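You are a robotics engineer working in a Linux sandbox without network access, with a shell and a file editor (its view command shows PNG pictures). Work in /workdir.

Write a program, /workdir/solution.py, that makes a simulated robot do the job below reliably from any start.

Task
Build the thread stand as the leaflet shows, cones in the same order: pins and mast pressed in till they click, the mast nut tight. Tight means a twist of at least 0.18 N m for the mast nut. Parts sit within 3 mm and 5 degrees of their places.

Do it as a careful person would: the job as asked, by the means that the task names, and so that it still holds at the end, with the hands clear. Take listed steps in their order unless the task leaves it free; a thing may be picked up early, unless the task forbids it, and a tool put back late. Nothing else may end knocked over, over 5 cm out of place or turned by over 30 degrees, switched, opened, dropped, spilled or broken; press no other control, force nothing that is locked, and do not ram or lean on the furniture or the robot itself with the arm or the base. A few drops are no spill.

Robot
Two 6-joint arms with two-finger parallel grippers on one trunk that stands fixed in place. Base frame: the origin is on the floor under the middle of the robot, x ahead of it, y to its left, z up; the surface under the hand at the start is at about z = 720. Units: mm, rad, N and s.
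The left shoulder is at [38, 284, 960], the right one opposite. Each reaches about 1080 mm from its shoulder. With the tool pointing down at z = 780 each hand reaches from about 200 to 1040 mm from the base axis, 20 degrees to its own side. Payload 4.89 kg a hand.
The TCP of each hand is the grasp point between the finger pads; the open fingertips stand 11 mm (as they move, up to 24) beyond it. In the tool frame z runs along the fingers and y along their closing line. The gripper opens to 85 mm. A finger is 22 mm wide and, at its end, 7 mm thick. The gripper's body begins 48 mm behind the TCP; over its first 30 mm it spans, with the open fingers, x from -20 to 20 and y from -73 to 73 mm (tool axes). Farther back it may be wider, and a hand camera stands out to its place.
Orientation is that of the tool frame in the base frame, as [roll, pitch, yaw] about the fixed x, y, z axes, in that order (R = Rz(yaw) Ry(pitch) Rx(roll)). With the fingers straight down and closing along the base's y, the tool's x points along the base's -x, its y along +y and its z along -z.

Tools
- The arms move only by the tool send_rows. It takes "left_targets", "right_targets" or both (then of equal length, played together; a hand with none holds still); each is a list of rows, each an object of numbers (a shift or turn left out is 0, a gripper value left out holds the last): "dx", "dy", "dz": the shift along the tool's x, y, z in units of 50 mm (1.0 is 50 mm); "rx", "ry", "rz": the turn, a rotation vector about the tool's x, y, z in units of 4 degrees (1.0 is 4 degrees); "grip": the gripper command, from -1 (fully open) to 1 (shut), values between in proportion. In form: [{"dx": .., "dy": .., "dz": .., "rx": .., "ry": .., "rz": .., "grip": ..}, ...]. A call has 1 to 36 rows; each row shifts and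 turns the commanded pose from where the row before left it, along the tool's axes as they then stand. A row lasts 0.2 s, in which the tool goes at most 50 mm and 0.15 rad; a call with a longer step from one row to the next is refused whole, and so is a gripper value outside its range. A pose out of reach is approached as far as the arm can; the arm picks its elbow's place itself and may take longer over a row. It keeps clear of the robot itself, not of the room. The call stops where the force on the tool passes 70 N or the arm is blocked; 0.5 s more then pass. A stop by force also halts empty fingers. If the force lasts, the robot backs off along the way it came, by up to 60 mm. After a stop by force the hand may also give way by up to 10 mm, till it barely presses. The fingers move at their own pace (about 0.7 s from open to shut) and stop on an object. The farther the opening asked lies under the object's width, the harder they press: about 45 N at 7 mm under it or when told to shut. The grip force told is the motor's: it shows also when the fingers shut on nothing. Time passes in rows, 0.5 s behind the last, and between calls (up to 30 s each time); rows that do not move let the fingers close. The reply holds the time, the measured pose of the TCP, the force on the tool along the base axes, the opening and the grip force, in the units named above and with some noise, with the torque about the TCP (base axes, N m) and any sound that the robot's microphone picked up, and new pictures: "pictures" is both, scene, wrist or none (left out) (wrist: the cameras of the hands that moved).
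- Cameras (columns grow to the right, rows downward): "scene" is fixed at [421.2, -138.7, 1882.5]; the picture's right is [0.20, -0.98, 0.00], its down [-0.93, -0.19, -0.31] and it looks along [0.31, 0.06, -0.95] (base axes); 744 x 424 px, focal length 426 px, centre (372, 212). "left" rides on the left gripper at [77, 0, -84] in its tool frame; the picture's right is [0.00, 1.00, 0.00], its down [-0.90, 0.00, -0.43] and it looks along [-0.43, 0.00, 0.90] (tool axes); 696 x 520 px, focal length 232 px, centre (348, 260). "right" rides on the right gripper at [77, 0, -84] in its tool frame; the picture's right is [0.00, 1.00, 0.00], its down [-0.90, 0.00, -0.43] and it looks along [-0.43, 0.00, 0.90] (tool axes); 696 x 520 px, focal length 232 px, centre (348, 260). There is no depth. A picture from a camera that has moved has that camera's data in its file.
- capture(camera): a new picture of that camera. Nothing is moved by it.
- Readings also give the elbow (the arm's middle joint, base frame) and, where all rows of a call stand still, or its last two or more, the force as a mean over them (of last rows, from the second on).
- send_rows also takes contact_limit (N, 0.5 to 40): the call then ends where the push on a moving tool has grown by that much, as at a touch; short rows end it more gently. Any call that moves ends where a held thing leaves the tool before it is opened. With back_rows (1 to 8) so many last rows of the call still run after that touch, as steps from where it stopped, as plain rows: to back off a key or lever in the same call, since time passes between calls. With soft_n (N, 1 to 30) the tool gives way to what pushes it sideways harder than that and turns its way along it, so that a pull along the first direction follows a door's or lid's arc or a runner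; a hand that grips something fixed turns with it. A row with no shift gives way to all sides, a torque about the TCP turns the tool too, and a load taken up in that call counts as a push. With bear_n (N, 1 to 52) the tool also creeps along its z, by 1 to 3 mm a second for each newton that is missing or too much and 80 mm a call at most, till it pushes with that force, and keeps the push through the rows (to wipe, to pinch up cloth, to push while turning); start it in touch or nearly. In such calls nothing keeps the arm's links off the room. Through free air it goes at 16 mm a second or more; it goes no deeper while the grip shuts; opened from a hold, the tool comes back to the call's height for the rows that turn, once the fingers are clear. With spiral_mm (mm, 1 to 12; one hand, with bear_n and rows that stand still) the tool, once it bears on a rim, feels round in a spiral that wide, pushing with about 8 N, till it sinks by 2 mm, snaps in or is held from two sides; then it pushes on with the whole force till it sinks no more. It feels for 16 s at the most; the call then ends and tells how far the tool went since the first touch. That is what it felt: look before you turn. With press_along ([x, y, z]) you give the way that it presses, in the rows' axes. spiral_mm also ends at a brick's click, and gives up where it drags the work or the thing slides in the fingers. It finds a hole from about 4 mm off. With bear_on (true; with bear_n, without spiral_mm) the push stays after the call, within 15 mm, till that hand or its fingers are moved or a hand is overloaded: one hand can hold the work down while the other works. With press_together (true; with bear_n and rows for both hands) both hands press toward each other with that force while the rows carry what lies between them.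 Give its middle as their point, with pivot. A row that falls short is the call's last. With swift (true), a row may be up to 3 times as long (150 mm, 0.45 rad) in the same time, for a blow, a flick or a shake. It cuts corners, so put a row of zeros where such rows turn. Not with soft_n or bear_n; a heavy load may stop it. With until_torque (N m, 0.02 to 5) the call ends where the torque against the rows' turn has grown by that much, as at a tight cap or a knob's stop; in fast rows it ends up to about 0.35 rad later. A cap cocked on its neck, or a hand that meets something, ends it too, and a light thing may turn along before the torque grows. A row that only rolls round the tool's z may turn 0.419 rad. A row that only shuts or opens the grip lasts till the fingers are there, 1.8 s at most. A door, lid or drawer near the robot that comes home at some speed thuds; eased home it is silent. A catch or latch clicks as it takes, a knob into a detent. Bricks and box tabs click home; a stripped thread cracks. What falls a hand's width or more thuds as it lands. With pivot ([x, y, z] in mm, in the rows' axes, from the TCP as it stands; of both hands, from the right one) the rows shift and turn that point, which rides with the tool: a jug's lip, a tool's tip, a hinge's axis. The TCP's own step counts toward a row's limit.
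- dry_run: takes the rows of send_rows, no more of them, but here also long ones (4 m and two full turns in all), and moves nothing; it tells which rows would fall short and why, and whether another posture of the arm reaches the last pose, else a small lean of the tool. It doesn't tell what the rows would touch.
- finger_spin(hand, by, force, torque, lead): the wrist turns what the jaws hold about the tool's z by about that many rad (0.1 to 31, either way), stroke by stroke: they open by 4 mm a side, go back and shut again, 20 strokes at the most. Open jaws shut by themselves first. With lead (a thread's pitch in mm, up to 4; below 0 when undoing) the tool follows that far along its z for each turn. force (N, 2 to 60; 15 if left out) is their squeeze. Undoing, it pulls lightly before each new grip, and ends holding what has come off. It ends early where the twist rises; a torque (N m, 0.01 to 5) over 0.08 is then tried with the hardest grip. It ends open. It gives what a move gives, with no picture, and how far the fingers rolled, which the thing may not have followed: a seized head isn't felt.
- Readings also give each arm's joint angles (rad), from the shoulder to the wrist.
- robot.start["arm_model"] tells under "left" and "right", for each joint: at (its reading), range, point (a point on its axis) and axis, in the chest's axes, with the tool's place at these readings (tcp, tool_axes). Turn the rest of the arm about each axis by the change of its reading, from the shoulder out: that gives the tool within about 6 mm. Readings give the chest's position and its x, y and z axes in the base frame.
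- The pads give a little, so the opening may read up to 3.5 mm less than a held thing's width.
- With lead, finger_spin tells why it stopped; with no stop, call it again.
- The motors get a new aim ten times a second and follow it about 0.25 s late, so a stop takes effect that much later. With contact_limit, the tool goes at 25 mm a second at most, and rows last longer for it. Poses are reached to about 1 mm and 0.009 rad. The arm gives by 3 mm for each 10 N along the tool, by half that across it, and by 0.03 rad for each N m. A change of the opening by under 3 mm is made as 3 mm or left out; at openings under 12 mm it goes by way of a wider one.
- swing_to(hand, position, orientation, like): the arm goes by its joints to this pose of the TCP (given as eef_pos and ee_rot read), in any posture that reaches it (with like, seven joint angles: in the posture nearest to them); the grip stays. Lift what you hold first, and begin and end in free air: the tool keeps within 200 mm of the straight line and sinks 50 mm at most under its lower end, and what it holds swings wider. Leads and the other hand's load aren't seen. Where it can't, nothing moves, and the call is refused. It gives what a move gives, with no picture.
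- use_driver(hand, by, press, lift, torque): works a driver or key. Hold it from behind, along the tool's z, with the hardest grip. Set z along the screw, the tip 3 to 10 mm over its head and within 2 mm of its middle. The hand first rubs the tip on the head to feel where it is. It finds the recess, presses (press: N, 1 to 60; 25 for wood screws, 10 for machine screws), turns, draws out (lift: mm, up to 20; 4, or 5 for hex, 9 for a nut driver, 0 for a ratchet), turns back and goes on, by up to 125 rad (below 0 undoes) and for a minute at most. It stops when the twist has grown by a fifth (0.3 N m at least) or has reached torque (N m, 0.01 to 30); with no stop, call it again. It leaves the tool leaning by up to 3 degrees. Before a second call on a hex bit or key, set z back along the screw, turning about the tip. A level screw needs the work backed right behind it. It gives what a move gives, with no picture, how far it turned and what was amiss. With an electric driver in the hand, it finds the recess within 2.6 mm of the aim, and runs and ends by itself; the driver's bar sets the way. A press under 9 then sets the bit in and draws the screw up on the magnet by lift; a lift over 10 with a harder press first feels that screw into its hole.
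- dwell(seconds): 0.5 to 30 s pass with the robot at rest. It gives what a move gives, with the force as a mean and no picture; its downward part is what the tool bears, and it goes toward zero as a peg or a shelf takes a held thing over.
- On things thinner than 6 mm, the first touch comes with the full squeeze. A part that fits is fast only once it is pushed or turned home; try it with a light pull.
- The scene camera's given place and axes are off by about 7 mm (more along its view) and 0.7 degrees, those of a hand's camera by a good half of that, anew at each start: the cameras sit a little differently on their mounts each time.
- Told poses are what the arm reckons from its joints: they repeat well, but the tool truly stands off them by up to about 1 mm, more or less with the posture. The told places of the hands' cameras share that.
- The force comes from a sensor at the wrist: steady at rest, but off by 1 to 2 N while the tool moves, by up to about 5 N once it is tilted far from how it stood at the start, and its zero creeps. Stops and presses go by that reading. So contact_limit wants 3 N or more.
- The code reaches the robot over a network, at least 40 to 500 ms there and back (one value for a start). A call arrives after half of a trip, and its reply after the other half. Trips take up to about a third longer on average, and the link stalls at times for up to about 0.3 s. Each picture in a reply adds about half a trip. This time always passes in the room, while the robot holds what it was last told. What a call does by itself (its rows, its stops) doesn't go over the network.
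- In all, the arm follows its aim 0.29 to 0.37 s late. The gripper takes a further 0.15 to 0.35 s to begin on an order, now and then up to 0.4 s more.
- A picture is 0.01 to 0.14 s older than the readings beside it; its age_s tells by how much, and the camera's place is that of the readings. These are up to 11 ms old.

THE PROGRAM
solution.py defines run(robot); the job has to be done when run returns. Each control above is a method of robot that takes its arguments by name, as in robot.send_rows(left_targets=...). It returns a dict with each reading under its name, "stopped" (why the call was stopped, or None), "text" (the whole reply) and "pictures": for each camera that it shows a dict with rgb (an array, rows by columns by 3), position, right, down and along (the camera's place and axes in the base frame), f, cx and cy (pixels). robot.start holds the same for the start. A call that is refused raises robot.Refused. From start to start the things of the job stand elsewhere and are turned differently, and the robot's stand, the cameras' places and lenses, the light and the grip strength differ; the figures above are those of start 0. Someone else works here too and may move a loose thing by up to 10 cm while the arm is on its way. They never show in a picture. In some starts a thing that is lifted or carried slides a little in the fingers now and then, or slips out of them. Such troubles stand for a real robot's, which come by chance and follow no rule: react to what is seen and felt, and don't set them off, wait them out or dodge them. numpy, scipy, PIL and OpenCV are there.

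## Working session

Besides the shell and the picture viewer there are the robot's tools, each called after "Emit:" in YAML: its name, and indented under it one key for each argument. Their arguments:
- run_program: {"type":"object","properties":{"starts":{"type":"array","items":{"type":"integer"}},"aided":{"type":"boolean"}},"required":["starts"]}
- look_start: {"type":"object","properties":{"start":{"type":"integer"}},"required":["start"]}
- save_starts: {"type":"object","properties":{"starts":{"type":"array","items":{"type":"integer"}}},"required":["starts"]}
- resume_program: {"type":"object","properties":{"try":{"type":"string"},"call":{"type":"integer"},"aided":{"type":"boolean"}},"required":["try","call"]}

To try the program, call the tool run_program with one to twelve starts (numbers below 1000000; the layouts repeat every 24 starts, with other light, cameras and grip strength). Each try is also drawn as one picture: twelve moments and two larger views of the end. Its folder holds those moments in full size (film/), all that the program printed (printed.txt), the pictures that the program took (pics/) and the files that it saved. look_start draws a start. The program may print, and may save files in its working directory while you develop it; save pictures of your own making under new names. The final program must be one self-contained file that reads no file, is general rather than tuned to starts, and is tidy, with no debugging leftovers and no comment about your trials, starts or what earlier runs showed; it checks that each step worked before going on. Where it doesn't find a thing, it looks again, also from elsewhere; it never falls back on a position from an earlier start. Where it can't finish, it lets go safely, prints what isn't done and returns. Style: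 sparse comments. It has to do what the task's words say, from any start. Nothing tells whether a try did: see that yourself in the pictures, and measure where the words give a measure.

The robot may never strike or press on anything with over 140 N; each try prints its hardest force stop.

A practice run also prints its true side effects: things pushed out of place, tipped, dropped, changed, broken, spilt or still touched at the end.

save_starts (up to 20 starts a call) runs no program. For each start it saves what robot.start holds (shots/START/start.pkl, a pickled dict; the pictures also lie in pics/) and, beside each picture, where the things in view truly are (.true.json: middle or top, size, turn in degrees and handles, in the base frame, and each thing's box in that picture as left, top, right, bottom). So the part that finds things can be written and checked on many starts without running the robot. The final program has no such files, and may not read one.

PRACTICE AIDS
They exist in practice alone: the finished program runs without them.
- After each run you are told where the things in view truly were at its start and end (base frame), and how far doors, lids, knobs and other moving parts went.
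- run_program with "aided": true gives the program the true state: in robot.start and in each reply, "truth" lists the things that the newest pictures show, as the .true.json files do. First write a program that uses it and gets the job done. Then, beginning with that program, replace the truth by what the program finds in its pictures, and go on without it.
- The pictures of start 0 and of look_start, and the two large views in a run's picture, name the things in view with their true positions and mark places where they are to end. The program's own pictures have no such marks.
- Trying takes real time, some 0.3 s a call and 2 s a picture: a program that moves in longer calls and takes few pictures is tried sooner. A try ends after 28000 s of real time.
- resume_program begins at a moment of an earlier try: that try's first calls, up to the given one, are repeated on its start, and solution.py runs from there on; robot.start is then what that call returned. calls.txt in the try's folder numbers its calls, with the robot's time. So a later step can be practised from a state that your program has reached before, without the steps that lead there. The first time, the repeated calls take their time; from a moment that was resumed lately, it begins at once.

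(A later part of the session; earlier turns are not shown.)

Emit:
run_program:
  starts: [99,100,101,102,103,104,106,108,110,112,113,117]
  aided: true

```text
start 99: the program ran to its end; ended at 1302 s after 646 calls; force stops 0; side effects: none; picture: runs/020_start99/film.png
truly, at the start (base frame, mm): felt pad middle [702.0, -354.0, 741.0], turned -14.0 degrees; cone holder middle [665.0, 258.0, 740.0], turned 109.0 degrees; brown thread cone middle [994.0, 20.0, 778.0], turned 61.0 degrees; felt pad middle [680.0, -441.0, 741.0], turned -14.0 degrees; cone holder middle [600.0, -52.0, 740.0], turned 123.0 degrees; blue thread cone middle [753.0, 454.0, 778.0], turned 43.0 degrees; felt pad middle [786.0, -375.0, 741.0], turned -14.0 degrees; cone holder middle [838.0, 156.0, 740.0], turned 165.0 degrees; yellow thread cone middle [910.0, 376.0, 778.0], turned 128.0 degrees; felt pad middle [763.0, -462.0, 741.0], turned -14.0 degrees; cone holder middle [780.0, 281.0, 740.0], turned -152.0 degrees; white thread cone middle [986.0, 268.0, 778.0], turned 168.0 degrees; thread guide middle [699.0, -54.0, 743.0], turned -90.0 degrees; spool pin middle [938.0, -285.0, 771.0], turned -3.0 degrees; spool pin middle [935.0, -330.0, 771.0], turned -3.0 degrees; spool pin middle [933.0, -375.0, 771.0], turned -3.0 degrees
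truly, at the end (base frame, mm): felt pad middle [702.0, -354.0, 741.0], turned -14.0 degrees; cone holder middle [665.0, 258.0, 740.0], turned 109.0 degrees; brown thread cone middle [625.0, 162.0, 778.0], turned 60.0 degrees; felt pad middle [680.0, -441.0, 741.0], turned -14.0 degrees; cone holder middle [600.0, -52.0, 740.0], turned 123.0 degrees; blue thread cone middle [753.0, 454.0, 778.0], turned 43.0 degrees; felt pad middle [786.0, -375.0, 741.0], turned -14.0 degrees; cone holder middle [838.0, 156.0, 740.0], turned 165.0 degrees; yellow thread cone middle [910.0, 376.0, 778.0], turned 128.0 degrees; felt pad middle [763.0, -462.0, 741.0], turned -14.0 degrees; cone holder middle [780.0, 281.0, 740.0], turned -152.0 degrees; white thread cone middle [986.0, 268.0, 778.0], turned 168.0 degrees; thread guide middle [699.0, -54.0, 743.0], turned -90.0 degrees; spool pin middle [798.0, -135.0, 771.0], turned 51.0 degrees; spool pin middle [797.0, -25.0, 771.0], turned 24.0 degrees; spool pin middle [798.0, -215.0, 771.0], turned 129.0 degrees
stopped

start 100: the program ran to its end; ended at 1397 s after 826 calls; force stops 0; side effects: none; picture: runs/020_start100/film.png
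truly, at the start (base frame, mm): felt pad middle [738.0, -220.0, 741.0], turned -4.0 degrees; cone holder middle [789.0, 347.0, 740.0], turned -59.0 degrees; brown thread cone middle [743.0, 459.0, 778.0], turned -106.0 degrees; felt pad middle [733.0, -309.0, 741.0], turned -4.0 degrees; cone holder middle [871.0, 251.0, 740.0], turned -103.0 degrees; blue thread cone middle [957.0, 204.0, 778.0], turned 114.0 degrees; felt pad middle [824.0, -225.0, 741.0], turned -4.0 degrees; cone holder middle [945.0, 123.0, 740.0], turned 173.0 degrees; yellow thread cone middle [978.0, 449.0, 778.0], turned -18.0 degrees; felt pad middle [818.0, -315.0, 741.0], turned -4.0 degrees; cone holder middle [1064.0, 284.0, 740.0], turned -149.0 degrees; white thread cone middle [849.0, 511.0, 778.0], turned 92.0 degrees; thread guide middle [661.0, -13.0, 743.0], turned -82.0 degrees; spool pin middle [941.0, -247.0, 771.0], turned -8.0 degrees; spool pin middle [935.0, -292.0, 771.0], turned -8.0 degrees; spool pin middle [929.0, -336.0, 771.0], turned -8.0 degrees
truly, at the end (base frame, mm): felt pad middle [798.0, 74.0, 741.0], turned -21.0 degrees; cone holder middle [798.0, 75.0, 765.0], turned 147.0 degrees; brown thread cone middle [743.0, 459.0, 778.0], turned -106.0 degrees; felt pad middle [798.0, 155.0, 741.0], turned -23.0 degrees; cone holder middle [797.0, -36.0, 765.0], turned 69.0 degrees; blue thread cone middle [957.0, 204.0, 778.0], turned 114.0 degrees; felt pad middle [797.0, -115.0, 741.0], turned -9.0 degrees; cone holder middle [798.0, 155.0, 765.0], turned -115.0 degrees; yellow thread cone middle [978.0, 449.0, 778.0], turned -18.0 degrees; felt pad middle [797.0, -35.0, 741.0], turned 91.0 degrees; cone holder middle [797.0, -114.0, 765.0], turned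 110.0 degrees; white thread cone middle [849.0, 511.0, 778.0], turned 92.0 degrees; thread guide middle [661.0, -13.0, 743.0], turned -82.0 degrees; spool pin middle [798.0, 155.0, 771.0], turned -62.0 degrees; spool pin middle [797.0, -36.0, 771.0], turned 12.0 degrees; spool pin middle [797.0, -114.0, 771.0], turned -39.0 degrees
stopped

start 101: the program ran to its end; ended at 2320 s after 1156 calls; force stops 0; side effects: none; picture: runs/020_start101/film.png
truly, at the start (base frame, mm): felt pad middle [704.0, -211.0, 741.0], turned -9.0 degrees; cone holder middle [960.0, 284.0, 740.0], turned -46.0 degrees; brown thread cone middle [985.0, 165.0, 778.0], turned 154.0 degrees; felt pad middle [690.0, -300.0, 741.0], turned -9.0 degrees; cone holder middle [889.0, 282.0, 740.0], turned 173.0 degrees; blue thread cone middle [894.0, 173.0, 778.0], turned -170.0 degrees; felt pad middle [789.0, -224.0, 741.0], turned -9.0 degrees; cone holder middle [929.0, 64.0, 740.0], turned -136.0 degrees; yellow thread cone middle [804.0, 442.0, 778.0], turned -49.0 degrees; felt pad middle [775.0, -313.0, 741.0], turned -9.0 degrees; cone holder middle [556.0, 223.0, 740.0], turned -120.0 degrees; white thread cone middle [688.0, 278.0, 778.0], turned -173.0 degrees; thread guide middle [677.0, -6.0, 743.0], turned -78.0 degrees; spool pin middle [918.0, -259.0, 771.0], turned 2.0 degrees; spool pin middle [919.0, -304.0, 771.0], turned 2.0 degrees; spool pin middle [921.0, -349.0, 771.0], turned 2.0 degrees
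truly, at the end (base frame, mm): cone holder middle [797.0, -35.0, 765.0], turned -90.0 degrees; brown thread cone middle [985.0, 165.0, 778.0], turned 154.0 degrees; felt pad middle [797.0, -115.0, 741.0], turned 2.0 degrees; cone holder middle [797.0, 155.0, 765.0], turned -175.0 degrees; blue thread cone middle [798.0, 73.0, 803.0], turned 112.0 degrees; felt pad middle [797.0, 154.0, 741.0], turned 23.0 degrees; yellow thread cone middle [797.0, -36.0, 803.0], turned -156.0 degrees; felt pad middle [798.0, 74.0, 741.0], turned 40.0 degrees; cone holder middle [797.0, -116.0, 765.0], turned -136.0 degrees; white thread cone middle [733.0, 106.0, 757.0], turned 106.0 degrees; thread guide middle [677.0, -6.0, 743.0], turned -78.0 degrees; spool pin middle [797.0, -35.0, 771.0], turned 117.0 degrees; spool pin middle [797.0, -116.0, 771.0], turned 68.0 degrees; spool pin middle [797.0, 155.0, 771.0], turned 86.0 degrees; mast middle [923.0, -444.0, 844.0], turned -88.0 degrees; mast nut middle [824.0, -387.0, 728.0], turned 22.0 degrees
stopped

start 102: the program ran to its end; ended at 2116 s after 1120 calls; force stops 0; side effects: none; picture: runs/020_start102/film.png
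truly, at the start (base frame, mm): felt pad middle [676.0, -348.0, 741.0], turned 23.0 degrees; cone holder middle [511.0, 306.0, 740.0], turned -24.0 degrees; brown thread cone middle [785.0, 311.0, 778.0], turned 68.0 degrees; felt pad middle [711.0, -431.0, 741.0], turned 23.0 degrees; cone holder middle [703.0, 412.0, 740.0], turned -28.0 degrees; blue thread cone middle [644.0, 226.0, 778.0], turned -58.0 degrees; felt pad middle [756.0, -315.0, 741.0], turned 23.0 degrees; cone holder middle [734.0, 209.0, 740.0], turned -100.0 degrees; yellow thread cone middle [1000.0, 485.0, 778.0], turned 167.0 degrees; felt pad middle [791.0, -398.0, 741.0], turned 23.0 degrees; cone holder middle [871.0, 169.0, 740.0], turned -88.0 degrees; white thread cone middle [939.0, 60.0, 778.0], turned 163.0 degrees; thread guide middle [615.0, -61.0, 743.0], turned -107.0 degrees; spool pin middle [898.0, -269.0, 771.0], turned -3.0 degrees; spool pin middle [896.0, -314.0, 771.0], turned -3.0 degrees; spool pin middle [893.0, -359.0, 771.0], turned -3.0 degrees
truly, at the end (base frame, mm): felt pad middle [676.0, -348.0, 741.0], turned 23.0 degrees; cone holder middle [511.0, 306.0, 740.0], turned -24.0 degrees; brown thread cone middle [785.0, 311.0, 778.0], turned 68.0 degrees; felt pad middle [711.0, -431.0, 741.0], turned 23.0 degrees; cone holder middle [703.0, 412.0, 740.0], turned -28.0 degrees; blue thread cone middle [644.0, 226.0, 778.0], turned -58.0 degrees; felt pad middle [756.0, -315.0, 741.0], turned 23.0 degrees; cone holder middle [734.0, 209.0, 740.0], turned -100.0 degrees; yellow thread cone middle [1000.0, 485.0, 778.0], turned 167.0 degrees; felt pad middle [791.0, -398.0, 741.0], turned 23.0 degrees; cone holder middle [871.0, 169.0, 740.0], turned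 -88.0 degrees; white thread cone middle [939.0, 60.0, 778.0], turned 163.0 degrees; thread guide middle [615.0, -61.0, 743.0], turned -107.0 degrees; spool pin middle [746.0, 105.0, 771.0], turned -42.0 degrees; spool pin middle [802.0, 77.0, 725.0], turned 180.0 degrees; spool pin middle [747.0, -165.0, 771.0], turned 25.0 degrees
stopped

start 103: the program ran to its end; ended at 1392 s after 804 calls; force stops 0; side effects: none; picture: runs/020_start103/film.png
truly, at the start (base frame, mm): felt pad middle [614.0, -177.0, 741.0], turned -9.0 degrees; cone holder middle [603.0, 281.0, 740.0], turned -7.0 degrees; brown thread cone middle [1004.0, 247.0, 778.0], turned -166.0 degrees; felt pad middle [601.0, -266.0, 741.0], turned -9.0 degrees; cone holder middle [682.0, 477.0, 740.0], turned -138.0 degrees; blue thread cone middle [655.0, 357.0, 778.0], turned -100.0 degrees; felt pad middle [699.0, -190.0, 741.0], turned -9.0 degrees; cone holder middle [947.0, 63.0, 740.0], turned -107.0 degrees; yellow thread cone middle [806.0, 568.0, 778.0], turned 147.0 degrees; felt pad middle [686.0, -279.0, 741.0], turned -9.0 degrees; cone holder middle [892.0, 175.0, 740.0], turned -110.0 degrees; white thread cone middle [782.0, 350.0, 778.0], turned -35.0 degrees; thread guide middle [614.0, 69.0, 743.0], turned -93.0 degrees; spool pin middle [895.0, -129.0, 771.0], turned -6.0 degrees; spool pin middle [890.0, -174.0, 771.0], turned -6.0 degrees; spool pin middle [885.0, -218.0, 771.0], turned -6.0 degrees
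truly, at the end (base frame, mm): felt pad middle [747.0, 125.0, 741.0], turned 31.0 degrees; cone holder middle [748.0, 125.0, 765.0], turned -97.0 degrees; brown thread cone middle [1004.0, 247.0, 778.0], turned -166.0 degrees; felt pad middle [747.0, -64.0, 741.0], turned -123.0 degrees; cone holder middle [747.0, 204.0, 765.0], turned -174.0 degrees; blue thread cone middle [655.0, 357.0, 778.0], turned -100.0 degrees; felt pad middle [747.0, 16.0, 741.0], turned -9.0 degrees; cone holder middle [749.0, 15.0, 765.0], turned 176.0 degrees; yellow thread cone middle [806.0, 568.0, 778.0], turned 147.0 degrees; felt pad middle [747.0, 204.0, 741.0], turned -18.0 degrees; cone holder middle [748.0, -64.0, 765.0], turned 159.0 degrees; thread guide middle [613.0, 69.0, 743.0], turned -92.0 degrees; spool pin middle [749.0, 15.0, 771.0], turned 55.0 degrees; spool pin middle [748.0, -64.0, 771.0], turned -43.0 degrees; spool pin middle [748.0, 125.0, 771.0], turned 7.0 degrees; spool pin middle [747.0, 204.0, 771.0], turned 85.0 degrees
stopped

start 104: the program ran to its end; ended at 2228 s after 1007 calls; force stops 0; side effects: none; picture: runs/020_start104/film.png
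truly, at the start (base frame, mm): felt pad middle [707.0, -333.0, 741.0], turned -1.0 degrees; cone holder middle [1020.0, 115.0, 740.0], turned 177.0 degrees; brown thread cone middle [888.0, -34.0, 778.0], turned 145.0 degrees; felt pad middle [706.0, -423.0, 741.0], turned -1.0 degrees; cone holder middle [846.0, 71.0, 740.0], turned -180.0 degrees; blue thread cone middle [766.0, 163.0, 778.0], turned 10.0 degrees; felt pad middle [793.0, -334.0, 741.0], turned -1.0 degrees; cone holder middle [912.0, 166.0, 740.0], turned -44.0 degrees; yellow thread cone middle [835.0, 422.0, 778.0], turned -92.0 degrees; felt pad middle [792.0, -424.0, 741.0], turned -1.0 degrees; cone holder middle [729.0, 318.0, 740.0], turned 159.0 degrees; white thread cone middle [838.0, 259.0, 778.0], turned 26.0 degrees; thread guide middle [632.0, -93.0, 743.0], turned -74.0 degrees; spool pin middle [880.0, -266.0, 771.0], turned -1.0 degrees; spool pin middle [879.0, -311.0, 771.0], turned -1.0 degrees; spool pin middle [879.0, -356.0, 771.0], turned -1.0 degrees
truly, at the end (base frame, mm): felt pad middle [747.0, 54.0, 741.0], turned 27.0 degrees; cone holder middle [748.0, -215.0, 765.0], turned 134.0 degrees; brown thread cone middle [747.0, 56.0, 803.0], turned 96.0 degrees; felt pad middle [747.0, -216.0, 741.0], turned 18.0 degrees; blue thread cone middle [747.0, -25.0, 803.0], turned 102.0 degrees; felt pad middle [746.0, -135.0, 741.0], turned 52.0 degrees; yellow thread cone middle [748.0, -135.0, 803.0], turned 169.0 degrees; felt pad middle [748.0, -25.0, 741.0], turned 70.0 degrees; white thread cone middle [819.0, 158.0, 778.0], turned 10.0 degrees; thread guide middle [632.0, -93.0, 743.0], turned -74.0 degrees; spool pin middle [748.0, -215.0, 771.0], turned 59.0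 degrees; mast middle [878.0, -451.0, 844.0], turned -91.0 degrees; mast nut middle [568.0, -283.0, 728.0], turned 133.0 degrees; pin block middle [879.0, -361.0, 740.0], turned -91.0 degrees; pad board middle [749.0, -380.0, 731.0], turned -91.0 degrees; leaflet middle [1033.0, -306.0, 853.0], turned -93.0 degrees
stopped

start 106: the program ran to its end; ended at 1662 s after 942 calls; force stops 0; side effects: none; picture: runs/020_start106/film.png
truly, at the start (base frame, mm): felt pad middle [660.0, -360.0, 741.0], turned 9.0 degrees; cone holder middle [858.0, 30.0, 740.0], turned 23.0 degrees; brown thread cone middle [917.0, 218.0, 778.0], turned -127.0 degrees; felt pad middle [674.0, -449.0, 741.0], turned 9.0 degrees; cone holder middle [722.0, 193.0, 740.0], turned 124.0 degrees; blue thread cone middle [879.0, -127.0, 778.0], turned -92.0 degrees; felt pad middle [745.0, -347.0, 741.0], turned 9.0 degrees; cone holder middle [950.0, 42.0, 740.0], turned -73.0 degrees; yellow thread cone middle [843.0, 411.0, 778.0], turned -58.0 degrees; felt pad middle [759.0, -436.0, 741.0], turned 9.0 degrees; cone holder middle [617.0, 252.0, 740.0], turned -142.0 degrees; white thread cone middle [731.0, 312.0, 778.0], turned -167.0 degrees; thread guide middle [617.0, -49.0, 743.0], turned -73.0 degrees; spool pin middle [898.0, -254.0, 771.0], turned -3.0 degrees; spool pin middle [895.0, -298.0, 771.0], turned -3.0 degrees; spool pin middle [893.0, -343.0, 771.0], turned -3.0 degrees
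truly, at the end (base frame, mm): felt pad middle [747.0, 55.0, 741.0], turned 10.0 degrees; cone holder middle [746.0, -135.0, 765.0], turned -74.0 degrees; brown thread cone middle [917.0, 218.0, 778.0], turned -127.0 degrees; felt pad middle [747.0, -215.0, 741.0], turned 27.0 degrees; cone holder middle [746.0, 55.0, 765.0], turned 167.0 degrees; blue thread cone middle [880.0, -132.0, 778.0], turned -93.0 degrees; felt pad middle [748.0, -25.0, 741.0], turned -1.0 degrees; cone holder middle [748.0, -24.0, 765.0], turned 24.0 degrees; yellow thread cone middle [843.0, 411.0, 778.0], turned -58.0 degrees; felt pad middle [747.0, -134.0, 741.0], turned -166.0 degrees; cone holder middle [748.0, -214.0, 765.0], turned -164.0 degrees; white thread cone middle [731.0, 312.0, 778.0], turned -167.0 degrees; thread guide middle [617.0, -48.0, 743.0], turned -73.0 degrees; spool pin middle [748.0, -214.0, 771.0], turned -46.0 degrees; spool pin middle [747.0, 55.0, 771.0], turned -26.0 degrees; spool pin middle [748.0, -24.0, 771.0], turned 119.0 degrees
stopped

start 108: the program ran to its end; ended at 1194 s after 636 calls; force stops 0; side effects: none; picture: runs/020_start108/film.png
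truly, at the start (base frame, mm): felt pad middle [600.0, -401.0, 741.0], turned -13.0 degrees; cone holder middle [506.0, -100.0, 740.0], turned 71.0 degrees; brown thread cone middle [936.0, 352.0, 778.0], turned 39.0 degrees; felt pad middle [579.0, -489.0, 741.0], turned -13.0 degrees; cone holder middle [552.0, 288.0, 740.0], turned 103.0 degrees; blue thread cone middle [924.0, 50.0, 778.0], turned -127.0 degrees; felt pad middle [684.0, -421.0, 741.0], turned -13.0 degrees; cone holder middle [862.0, -104.0, 740.0], turned -13.0 degrees; yellow thread cone middle [738.0, 97.0, 778.0], turned 177.0 degrees; felt pad middle [663.0, -509.0, 741.0], turned -13.0 degrees; cone holder middle [702.0, 383.0, 740.0], turned -49.0 degrees; white thread cone middle [862.0, 198.0, 778.0], turned -6.0 degrees; thread guide middle [595.0, -53.0, 743.0], turned -97.0 degrees; spool pin middle [839.0, -343.0, 771.0], turned -5.0 degrees; spool pin middle [835.0, -388.0, 771.0], turned -5.0 degrees; spool pin middle [831.0, -433.0, 771.0], turned -5.0 degrees
truly, at the end (base frame, mm): felt pad middle [602.0, -401.0, 741.0], turned -14.0 degrees; cone holder middle [506.0, -100.0, 740.0], turned 71.0 degrees; brown thread cone middle [936.0, 352.0, 778.0], turned 39.0 degrees; felt pad middle [580.0, -488.0, 741.0], turned -14.0 degrees; cone holder middle [552.0, 288.0, 740.0], turned 103.0 degrees; blue thread cone middle [924.0, 50.0, 778.0], turned -127.0 degrees; felt pad middle [683.0, -422.0, 741.0], turned -21.0 degrees; cone holder middle [862.0, -104.0, 740.0], turned -13.0 degrees; yellow thread cone middle [738.0, 97.0, 778.0], turned 177.0 degrees; felt pad middle [663.0, -509.0, 741.0], turned -14.0 degrees; cone holder middle [702.0, 383.0, 740.0], turned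 -49.0 degrees; white thread cone middle [862.0, 198.0, 778.0], turned -6.0 degrees; thread guide middle [595.0, -53.0, 743.0], turned -97.0 degrees; spool pin middle [840.0, -344.0, 771.0], turned -5.0 degrees; spool pin middle [836.0, -388.0, 771.0], turned -5.0 degrees; spool pin middle [733.0, -405.0, 725.0], turned 22.0 degrees
Not finished: the pin was not found. Still to mount: pin, pin, pin, pin, pad, pad, pad, pad, holder, holder, holder, holder, brown cone, blue cone, yellow cone, white cone, mast, guide, nut.

start 110: the program ran to its end; ended at 2158 s after 1100 calls; force stops 0; side effects: none; picture: runs/020_start110/film.png
truly, at the start (base frame, mm): felt pad middle [768.0, -228.0, 741.0], turned -7.0 degrees; cone holder middle [1049.0, 130.0, 740.0], turned 23.0 degrees; brown thread cone middle [921.0, 273.0, 778.0], turned 99.0 degrees; felt pad middle [757.0, -317.0, 741.0], turned -7.0 degrees; cone holder middle [562.0, 260.0, 740.0], turned -128.0 degrees; blue thread cone middle [798.0, 275.0, 778.0], turned 179.0 degrees; felt pad middle [854.0, -238.0, 741.0], turned -7.0 degrees; cone holder middle [1040.0, 43.0, 740.0], turned -111.0 degrees; yellow thread cone middle [788.0, 381.0, 778.0], turned -34.0 degrees; felt pad middle [842.0, -328.0, 741.0], turned -7.0 degrees; cone holder middle [994.0, 343.0, 740.0], turned -4.0 degrees; white thread cone middle [668.0, 240.0, 778.0], turned -56.0 degrees; thread guide middle [653.0, 5.0, 743.0], turned -74.0 degrees; spool pin middle [938.0, -197.0, 771.0], turned 1.0 degrees; spool pin middle [939.0, -242.0, 771.0], turned 1.0 degrees; spool pin middle [940.0, -287.0, 771.0], turned 1.0 degrees
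truly, at the end (base frame, mm): felt pad middle [797.0, -34.0, 741.0], turned 40.0 degrees; cone holder middle [798.0, -35.0, 765.0], turned -28.0 degrees; brown thread cone middle [921.0, 273.0, 778.0], turned 99.0 degrees; felt pad middle [797.0, -114.0, 741.0], turned 6.0 degrees; cone holder middle [797.0, -114.0, 765.0], turned -146.0 degrees; blue thread cone middle [798.0, 275.0, 778.0], turned 179.0 degrees; felt pad middle [797.0, 155.0, 741.0], turned 28.0 degrees; cone holder middle [1124.0, -8.0, 740.0], turned -110.0 degrees; yellow thread cone middle [788.0, 381.0, 778.0], turned -34.0 degrees; felt pad middle [797.0, 75.0, 741.0], turned 44.0 degrees; cone holder middle [798.0, 156.0, 765.0], turned -20.0 degrees; white thread cone middle [668.0, 240.0, 778.0], turned -56.0 degrees; thread guide middle [653.0, 5.0, 743.0], turned -74.0 degrees; spool pin middle [797.0, -35.0, 771.0], turned 51.0 degrees; spool pin middle [797.0, 74.0, 771.0], turned 11.0 degrees; spool pin middle [797.0, -115.0, 771.0], turned 63.0 degrees
Not finished: the holder is out of reach. Still to mount: holder, brown cone, blue cone, yellow cone, white cone, mast, guide, nut.

start 112: the program ran to its end; ended at 1596 s after 925 calls; force stops 1, the hardest at 70 N; side effects: none; picture: runs/020_start112/film.png
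truly, at the start (base frame, mm): felt pad middle [726.0, -324.0, 741.0], turned -3.0 degrees; cone holder middle [615.0, 166.0, 740.0], turned -111.0 degrees; brown thread cone middle [979.0, 471.0, 778.0], turned 98.0 degrees; felt pad middle [721.0, -414.0, 741.0], turned -3.0 degrees; cone holder middle [689.0, 228.0, 740.0], turned 154.0 degrees; blue thread cone middle [620.0, 327.0, 778.0], turned 89.0 degrees; felt pad middle [812.0, -329.0, 741.0], turned -3.0 degrees; cone holder middle [893.0, 50.0, 740.0], turned 104.0 degrees; yellow thread cone middle [1074.0, 274.0, 778.0], turned 113.0 degrees; felt pad middle [807.0, -418.0, 741.0], turned -3.0 degrees; cone holder middle [980.0, -59.0, 740.0], turned 144.0 degrees; white thread cone middle [865.0, 289.0, 778.0], turned -90.0 degrees; thread guide middle [667.0, -27.0, 743.0], turned -65.0 degrees; spool pin middle [925.0, -291.0, 771.0], turned 0.0 degrees; spool pin middle [925.0, -336.0, 771.0], turned 0.0 degrees; spool pin middle [925.0, -381.0, 771.0], turned 0.0 degrees
truly, at the end (base frame, mm): felt pad middle [797.0, 55.0, 741.0], turned 24.0 degrees; cone holder middle [797.0, -214.0, 765.0], turned -102.0 degrees; brown thread cone middle [979.0, 471.0, 778.0], turned 98.0 degrees; felt pad middle [797.0, -214.0, 741.0], turned 14.0 degrees; cone holder middle [797.0, -136.0, 765.0], turned 112.0 degrees; blue thread cone middle [620.0, 327.0, 778.0], turned 89.0 degrees; felt pad middle [797.0, -135.0, 741.0], turned 69.0 degrees; cone holder middle [798.0, 54.0, 765.0], turned -2.0 degrees; yellow thread cone middle [1074.0, 274.0, 778.0], turned 113.0 degrees; felt pad middle [797.0, -25.0, 741.0], turned -10.0 degrees; cone holder middle [797.0, -24.0, 765.0], turned 140.0 degrees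; white thread cone middle [865.0, 289.0, 778.0], turned -90.0 degrees; thread guide middle [667.0, -27.0, 743.0], turned -65.0 degrees; spool pin middle [797.0, -25.0, 771.0], turned 68.0 degrees; spool pin middle [799.0, 54.0, 771.0], turned 77.0 degrees; spool pin middle [797.0, -215.0, 771.0], turned 61.0 degrees
stopped

start 113: the program ran to its end; ended at 2180 s after 1153 calls; force stops 0; side effects: none; picture: runs/020_start113/film.png
truly, at the start (base frame, mm): felt pad middle [719.0, -254.0, 741.0], turned -20.0 degrees; cone holder middle [904.0, 265.0, 740.0], turned -84.0 degrees; brown thread cone middle [903.0, 156.0, 778.0], turned 15.0 degrees; felt pad middle [688.0, -338.0, 741.0], turned -20.0 degrees; cone holder middle [774.0, 288.0, 740.0], turned -158.0 degrees; blue thread cone middle [958.0, -29.0, 778.0], turned 107.0 degrees; felt pad middle [799.0, -283.0, 741.0], turned -20.0 degrees; cone holder middle [1009.0, 304.0, 740.0], turned 7.0 degrees; yellow thread cone middle [616.0, 324.0, 778.0], turned -25.0 degrees; felt pad middle [768.0, -368.0, 741.0], turned -20.0 degrees; cone holder middle [565.0, 222.0, 740.0], turned 59.0 degrees; white thread cone middle [892.0, 347.0, 778.0], turned 139.0 degrees; thread guide middle [647.0, 0.0, 743.0], turned -95.0 degrees; spool pin middle [917.0, -226.0, 771.0], turned 2.0 degrees; spool pin middle [918.0, -271.0, 771.0], turned 2.0 degrees; spool pin middle [920.0, -316.0, 771.0], turned 2.0 degrees
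truly, at the end (base frame, mm): felt pad middle [797.0, -36.0, 741.0], turned 35.0 degrees; brown thread cone middle [796.0, 156.0, 803.0], turned -13.0 degrees; felt pad middle [797.0, -115.0, 741.0], turned -5.0 degrees; blue thread cone middle [797.0, 75.0, 803.0], turned 74.0 degrees; felt pad middle [797.0, 155.0, 741.0], turned 23.0 degrees; yellow thread cone middle [797.0, -37.0, 803.0], turned -9.0 degrees; felt pad middle [797.0, 75.0, 741.0], turned 32.0 degrees; white thread cone middle [797.0, -115.0, 803.0], turned -70.0 degrees; thread guide middle [727.0, 30.0, 725.0], turned -95.0 degrees; mast middle [797.0, 20.0, 857.0], turned -90.0 degrees; mast nut middle [932.0, -475.0, 728.0], turned 84.0 degrees; guide rest middle [647.0, 0.0, 729.0], turned -95.0 degrees; stand base middle [797.0, 20.0, 742.0], turned -90.0 degrees; pad board middle [744.0, -311.0, 731.0], turned -110.0 degrees; pin block middle [920.0, -321.0, 740.0], turned -88.0 degrees; leaflet middle [1088.0, -298.0, 853.0], turned -94.0 degrees
stopped

start 117: the program ran to its end; ended at 1843 s after 870 calls; force stops 0; side effects: none; picture: runs/020_start117/film.png
truly, at the start (base frame, mm): felt pad middle [694.0, -326.0, 741.0], turned 3.0 degrees; cone holder middle [863.0, 148.0, 740.0], turned 87.0 degrees; brown thread cone middle [994.0, 101.0, 778.0], turned 12.0 degrees; felt pad middle [699.0, -416.0, 741.0], turned 3.0 degrees; cone holder middle [806.0, 324.0, 740.0], turned 4.0 degrees; blue thread cone middle [959.0, 506.0, 778.0], turned -123.0 degrees; felt pad middle [780.0, -321.0, 741.0], turned 3.0 degrees; cone holder middle [781.0, 437.0, 740.0], turned -14.0 degrees; yellow thread cone middle [1055.0, 277.0, 778.0], turned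 -25.0 degrees; felt pad middle [785.0, -411.0, 741.0], turned 3.0 degrees; cone holder middle [573.0, 254.0, 740.0], turned 159.0 degrees; white thread cone middle [787.0, 246.0, 778.0], turned -72.0 degrees; thread guide middle [609.0, -12.0, 743.0], turned -77.0 degrees; spool pin middle [883.0, -182.0, 771.0], turned -3.0 degrees; spool pin middle [880.0, -227.0, 771.0], turned -3.0 degrees; spool pin middle [877.0, -272.0, 771.0], turned -3.0 degrees
truly, at the end (base frame, mm): felt pad middle [694.0, -326.0, 741.0], turned 3.0 degrees; cone holder middle [863.0, 148.0, 740.0], turned 87.0 degrees; brown thread cone middle [1003.0, 101.0, 778.0], turned 10.0 degrees; felt pad middle [699.0, -416.0, 741.0], turned 3.0 degrees; cone holder middle [806.0, 324.0, 740.0], turned 4.0 degrees; blue thread cone middle [959.0, 506.0, 778.0], turned -123.0 degrees; felt pad middle [780.0, -321.0, 741.0], turned 3.0 degrees; cone holder middle [781.0, 437.0, 740.0], turned -14.0 degrees; yellow thread cone middle [1055.0, 277.0, 778.0], turned -25.0 degrees; felt pad middle [784.0, -411.0, 741.0], turned 3.0 degrees; cone holder middle [573.0, 254.0, 740.0], turned 159.0 degrees; white thread cone middle [788.0, 246.0, 778.0], turned -72.0 degrees; thread guide middle [609.0, -12.0, 743.0], turned -77.0 degrees; spool pin middle [747.0, 105.0, 771.0], turned -27.0 degrees; spool pin middle [747.0, 25.0, 771.0], turned 16.0 degrees; spool pin middle [749.0, -165.0, 771.0], turned 151.0 degrees
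Not finished: the pin was not found. Still to mount: pin, pad, pad, pad, pad, holder, holder, holder, holder, brown cone, blue cone, yellow cone, white cone, mast, guide, nut.
```

```bash
cd /workdir
cat > t28.py <<'EOF'
import sys,glob,re
for d in sorted(glob.glob(f'/workdir/runs/{sys.argv[1]}*'),key=lambda d:int(d.split('start')[-1])):
    if len(sys.argv)>2 and d.split('start')[-1] not in sys.argv[2:]: continue
    print('==',d.split('/')[-1]); last=None
    for l in open(d+'/notes.txt'):
        w=l.split(); k=w[2] if len(w)>2 else ''
        if k not in('INJECT','LOST','TROUBLE','recognised','aside','make','pruned','tight','drag','stop') or 'slipped out' in l: continue
        if k=='LOST' and last=='INJECT' or k=='stop' and 'left the tool' in l: continue
        last=k; l=re.sub(r'\s+',' ',l.strip()); l=re.sub(r'(\d{2,})\.\d*',r'\1',l).replace('[ ','[').replace(' ]',']').replace('recognised','rec').replace('TROUBLE the','!!').replace(' False','')
        if k=='aside': l=l[:l.index(']')+12]
        print(' ',re.sub(r' t\d+','',l,1)[:110])
EOF
python t28.py 020 99 102 108 117
```

```text
== 020_start99
  79 INJECT pin [876 -347 782]
  131 rec pin [830 -307 724] [-0.74, 0.67, 0.0] 0.50
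  144 LOST pin [824 -231 771] 0.00 31 None
  192 rec pin [787 -206 741] [0.64, -0.77, 0.01] 0.61
  218 !! pin stuck 10 mm over its place
  238 INJECT pin [861 -127 769]
  290 rec pin [926 -87 724] [-0.09, 1.0, 0.0] 0.55
  303 LOST pin [957 -123 766] 0.00 30 None
  351 rec pin [922 -68 723] [-0.56, 0.83, 0.01] 0.45
  386 INJECT pin [911 -258 794]
  439 rec pin [896 -199 724] [0.86, -0.51, 0.0] 0.39
  448 rec pin [934 -332 770] [0.0, 0.0, 1.0] 0.18 True
  458 rec pin [932 -377 770] [0.0, 0.0, 1.0] 0.11 True
  481 !! right arm has no free way to where it is needed
  531 INJECT pin [868 -233 769]
  577 rec pin [1011 -36 724] [0.82, -0.57, 0.0] 0.43
  580 rec pin [1054 -67 724] [0.79, -0.61, 0.0] 0.15
  589 rec pin [935 -287 770] [0.0, 0.0, 1.0] 0.24 True
  589 make room brown cone
  589 aside brown cone [627 160 719] 2.84 left 
  605 aside pin [517 235 724] 12 right [
== 020_start102
  79 INJECT pin [803 -204 770]
  132 rec pin [915 -82 725] [-0.57, 0.82, 0.0] 0.65
  169 INJECT pin [831 -58 770]
  222 rec pin [818 -31 725] [0.38, -0.92, 0.0] 0.64
  251 INJECT pin [815 -189 770]
  303 rec pin [824 -160 724] [-0.32, 0.95, 0.02] 0.63
  312 !! hand met something on its way to the pin
  378 !! pin is not home
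  430 !! fingers did not close on the pin
  477 rec pin [898 -270 771] [0.0, 0.0, 1.0] 0.17 True
  486 rec pin [896 -315 771] [0.0, 0.0, 1.0] 0.20 True
  496 rec pin [746 24 771] [0.0, 0.0, 1.0] 0.24 True
  531 rec pin [930 -363 725] [-0.05, -1.0, 0.0] 0.24
  540 rec pin [933 -307 725] [-0.04, -1.0, 0.0] 0.18
  550 rec pin [927 -413 725] [0.05, 1.0, 0.0] 0.23
  550 !! pin was not found
  597 rec pin [894 -360 771] [0.0, 0.0, 1.0] 0.18 True
  606 rec pin [461 -688 725] [-0.01, -1.0, 0.0] 0.13
  615 rec pin [751 -107 743] [-0.17, 0.99, 0.0] 0.40
  626 INJECT pin [765 20 768]
  679 rec pin [801 76 725] [-0.02, -1.0, 0.0] 0.58
  679 !! pin is out of reach
  726 rec pin [794 27 733] [0.04, 0.98, -0.18] 0.37
  735 rec pin [794 77 725] [-0.04, -1.0, 0.0] 0.39
  744 rec pin [796 129 725] [0.01, 1.0, 0.0] 0.25
  744 !! pin is out of reach
  790 rec pin [898 -270 771] [0.0, 0.0, 1.0] 0.20 True
  800 rec pin [791 38 742] [-0.09, 0.99, 0.05] 0.32
  809 rec pin [746 24 771] [0.0, 0.0, 1.0] 0.21 True
  821 !! fingers did not close on the pin
  868 rec pin [784 -22 736] [0.05, 0.96, -0.27] 0.12
  877 rec pin [893 -360 771] [0.0, 0.0, 1.0] 0.16 True
  886 rec pin [896 -315 771] [0.0, 0.0, 1.0] 0.19 True
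  922 rec pin [939 -259 725] [0.0, 1.0, 0.0] 0.23
  926 rec pin [1105 -621 725] [0.04, 1.0, 0.0] 0.03
  932 rec pin [1010 -532 725] [-0.92, 0.4, 0.0] 0.09
  932 !! pin was not found
  979 rec pin [793 -14 739] [0.06, 0.98, -0.2] 0.21
  988 rec pin [746 -85 771] [0.0, 0.0, 1.0] 0.11 True
  997 rec pin [898 -270 771] [0.0, 0.0, 1.0] 0.23 True
  1033 rec pin [933 -475 725] [0.23, -0.97, 0.0] 0.12
  1043 rec pin [594 -173 736] [0.36, 0.9, 0.23] 0.11
  1054 rec pin [927 -405 725] [0.05, 1.0, 0.0] 0.24
  1054 !! pin was not found
  1101 rec pin [793 -19 738] [0.05, 0.95, -0.32] 0.18
  1111 rec pin [792 79 739] [-0.16, 0.93, 0.32] 0.33
  1120 rec pin [793 29 736] [-0.0, -0.99, 0.14] 0.35
== 020_start108
  79 INJECT pin [797 -431 795]
  131 rec pin [735 -404 724] [-0.42, 0.91, 0.0] 0.31
  140 rec pin [752 -451 724] [0.41, -0.91, 0.0] 0.19
  149 rec pin [696 -74 770] [0.0, 0.0, 1.0] 0.12 True
  161 !! fingers did not close on the pin
  209 rec pin [718 -358 724] [0.2, -0.98, 0.0] 0.13
  218 rec pin [831 -432 770] [0.0, 0.0, 1.0] 0.12 True
  228 rec pin [696 5.6 770] [0.0, 0.0, 1.0] 0.13 True
  262 rec pin [889 -337 724] [-0.02, -1.0, 0.0] 0.19
  272 rec pin [620 62 724] [0.03, -1.0, 0.0] 0.07
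  283 rec pin [886 -502 724] [0.02, 1.0, 0.0] 0.08
  283 !! pin was not found
  330 rec pin [736 -405 724] [0.4, -0.92, 0.0] 0.22
  339 rec pin [718 -362 725] [-0.27, 0.96, -0.02] 0.14
  348 rec pin [696 -74 770] [0.0, 0.0, 1.0] 0.12 True
  380 rec pin [952 -639 724] [-0.95, 0.31, 0.0] 0.09
  390 rec pin [888 -385 724] [-0.02, -1.0, 0.0] 0.09
  399 rec pin [596 -163 734] [0.3, 0.93, 0.21] 0.06
  399 !! pin was not found
  446 rec pin [696 -184 770] [0.0, 0.0, 1.0] 0.08 True
  455 rec pin [696 -264 770] [0.0, 0.0, 1.0] 0.07 True
  464 rec pin [831 -432 770] [0.0, 0.0, 1.0] 0.14 True
  494 rec pin [1063 -158 724] [-0.01, 1.0, 0.0] 0.06
  504 rec pin [884 -561 724] [0.02, 1.0, 0.0] 0.09
  513 rec pin [887 -339 729] [0.11, 0.99, -0.11] 0.19
  513 !! pin was not found
  560 rec pin [765 -455 724] [0.65, -0.76, 0.0] 0.12
  569 rec pin [715 -362 724] [-0.33, 0.94, 0.0] 0.14
  578 rec pin [696 -74 770] [0.0, 0.0, 1.0] 0.12 True
  614 rec pin [887 -434 724] [-0.02, -1.0, 0.0] 0.06
  624 rec pin [888 -381 724] [-0.02, -1.0, 0.0] 0.18
  634 rec pin [621 46 724] [-0.16, 0.99, 0.0] 0.11
== 020_start117
  79 INJECT pin [844 -176 795]
  131 rec pin [805 -191 738] [-0.93, -0.18, 0.32] 0.64
  186 INJECT pin [851 -233 795]
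  239 rec pin [812 -246 724] [-0.09, 1.0, 0.01] 0.63
  265 !! pin stuck 9 mm over its place
  284 INJECT pin [794 -168 770]
  331 rec pin [979 72 725] [0.78, -0.63, 0.0] 0.59
  331 aside pin [487 -55 725] 22 left [9
  343 !! fingers did not close on the pin
  385 rec pin [1017 42 725] [-0.78, 0.62, 0.0] 0.22
  388 rec pin [981 74 725] [0.74, -0.67, 0.0] 0.44
  398 rec pin [878 -271 771] [0.0, 0.0, 1.0] 0.11 True
  398 aside pin [487 -55 725] 26 left [9
  411 !! fingers did not close on the pin
  458 rec pin [747 -84 771] [0.0, 0.0, 1.0] 0.08 True
  467 rec pin [881 -226 771] [0.0, 0.0, 1.0] 0.15 True
  476 rec pin [884 -181 771] [0.0, 0.0, 1.0] 0.16 True
  512 rec pin [943 -305 725] [-0.03, -1.0, 0.0] 0.14
  522 rec pin [943 -265 725] [0.03, 1.0, 0.0] 0.13
  526 rec pin [1071 -492 725] [-1.0, -0.01, 0.0] 0.06
  526 !! pin was not found
  573 rec pin [875 -316 771] [0.0, 0.0, 1.0] 0.09 True
  583 rec pin [944 112 725] [-0.51, 0.86, 0.0] 0.18
  587 rec pin [1020 43 725] [-0.86, 0.51, 0.0] 0.22
  621 rec pin [940 -390 725] [-0.03, -1.0, 0.0] 0.13
  630 rec pin [1017 -512 725] [0.95, -0.31, 0.0] 0.12
  641 rec pin [945 -204 725] [0.03, 1.0, 0.0] 0.13
  641 !! pin was not found
  683 rec pin [1035 124 725] [-0.09, 1.0, 0.0] 0.09
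  693 rec pin [747 -84 771] [0.0, 0.0, 1.0] 0.09 True
  702 rec pin [878 -271 771] [0.0, 0.0, 1.0] 0.11 True
  738 rec pin [942 -333 725] [-0.03, -1.0, 0.0] 0.12
  748 rec pin [943 -271 725] [0.03, 1.0, 0.0] 0.11
  752 rec pin [1074 -491 725] [-1.0, 0.03, 0.0] 0.10
  752 !! pin was not found
  794 rec pin [1032 112 725] [-0.16, 0.99, 0.0] 0.10
  804 rec pin [881 -226 771] [0.0, 0.0, 1.0] 0.14 True
  813 rec pin [884 -181 771] [0.0, 0.0, 1.0] 0.15 True
  849 rec pin [597 95 725] [-0.51, 0.86, 0.0] 0.18
  859 rec pin [416 -678 725] [0.08, 1.0, 0.0] 0.06
  868 rec pin [1026 -501 725] [1.0, -0.09, 0.0] 0.16/workdir/t28.py:11: DeprecationWarning: 'count' is passed as positional argument
  print(' ',re.sub(r' t\d+','',l,1)[:110])
```

```bash
cd /workdir && wc -l src/*.py
```

```text
  196 src/a_motion.py
  212 src/b_shapes.py
  278 src/c_vision.py
  164 src/d_find.py
  352 src/e_plan.py
  630 src/f_job.py
 1832 total
```

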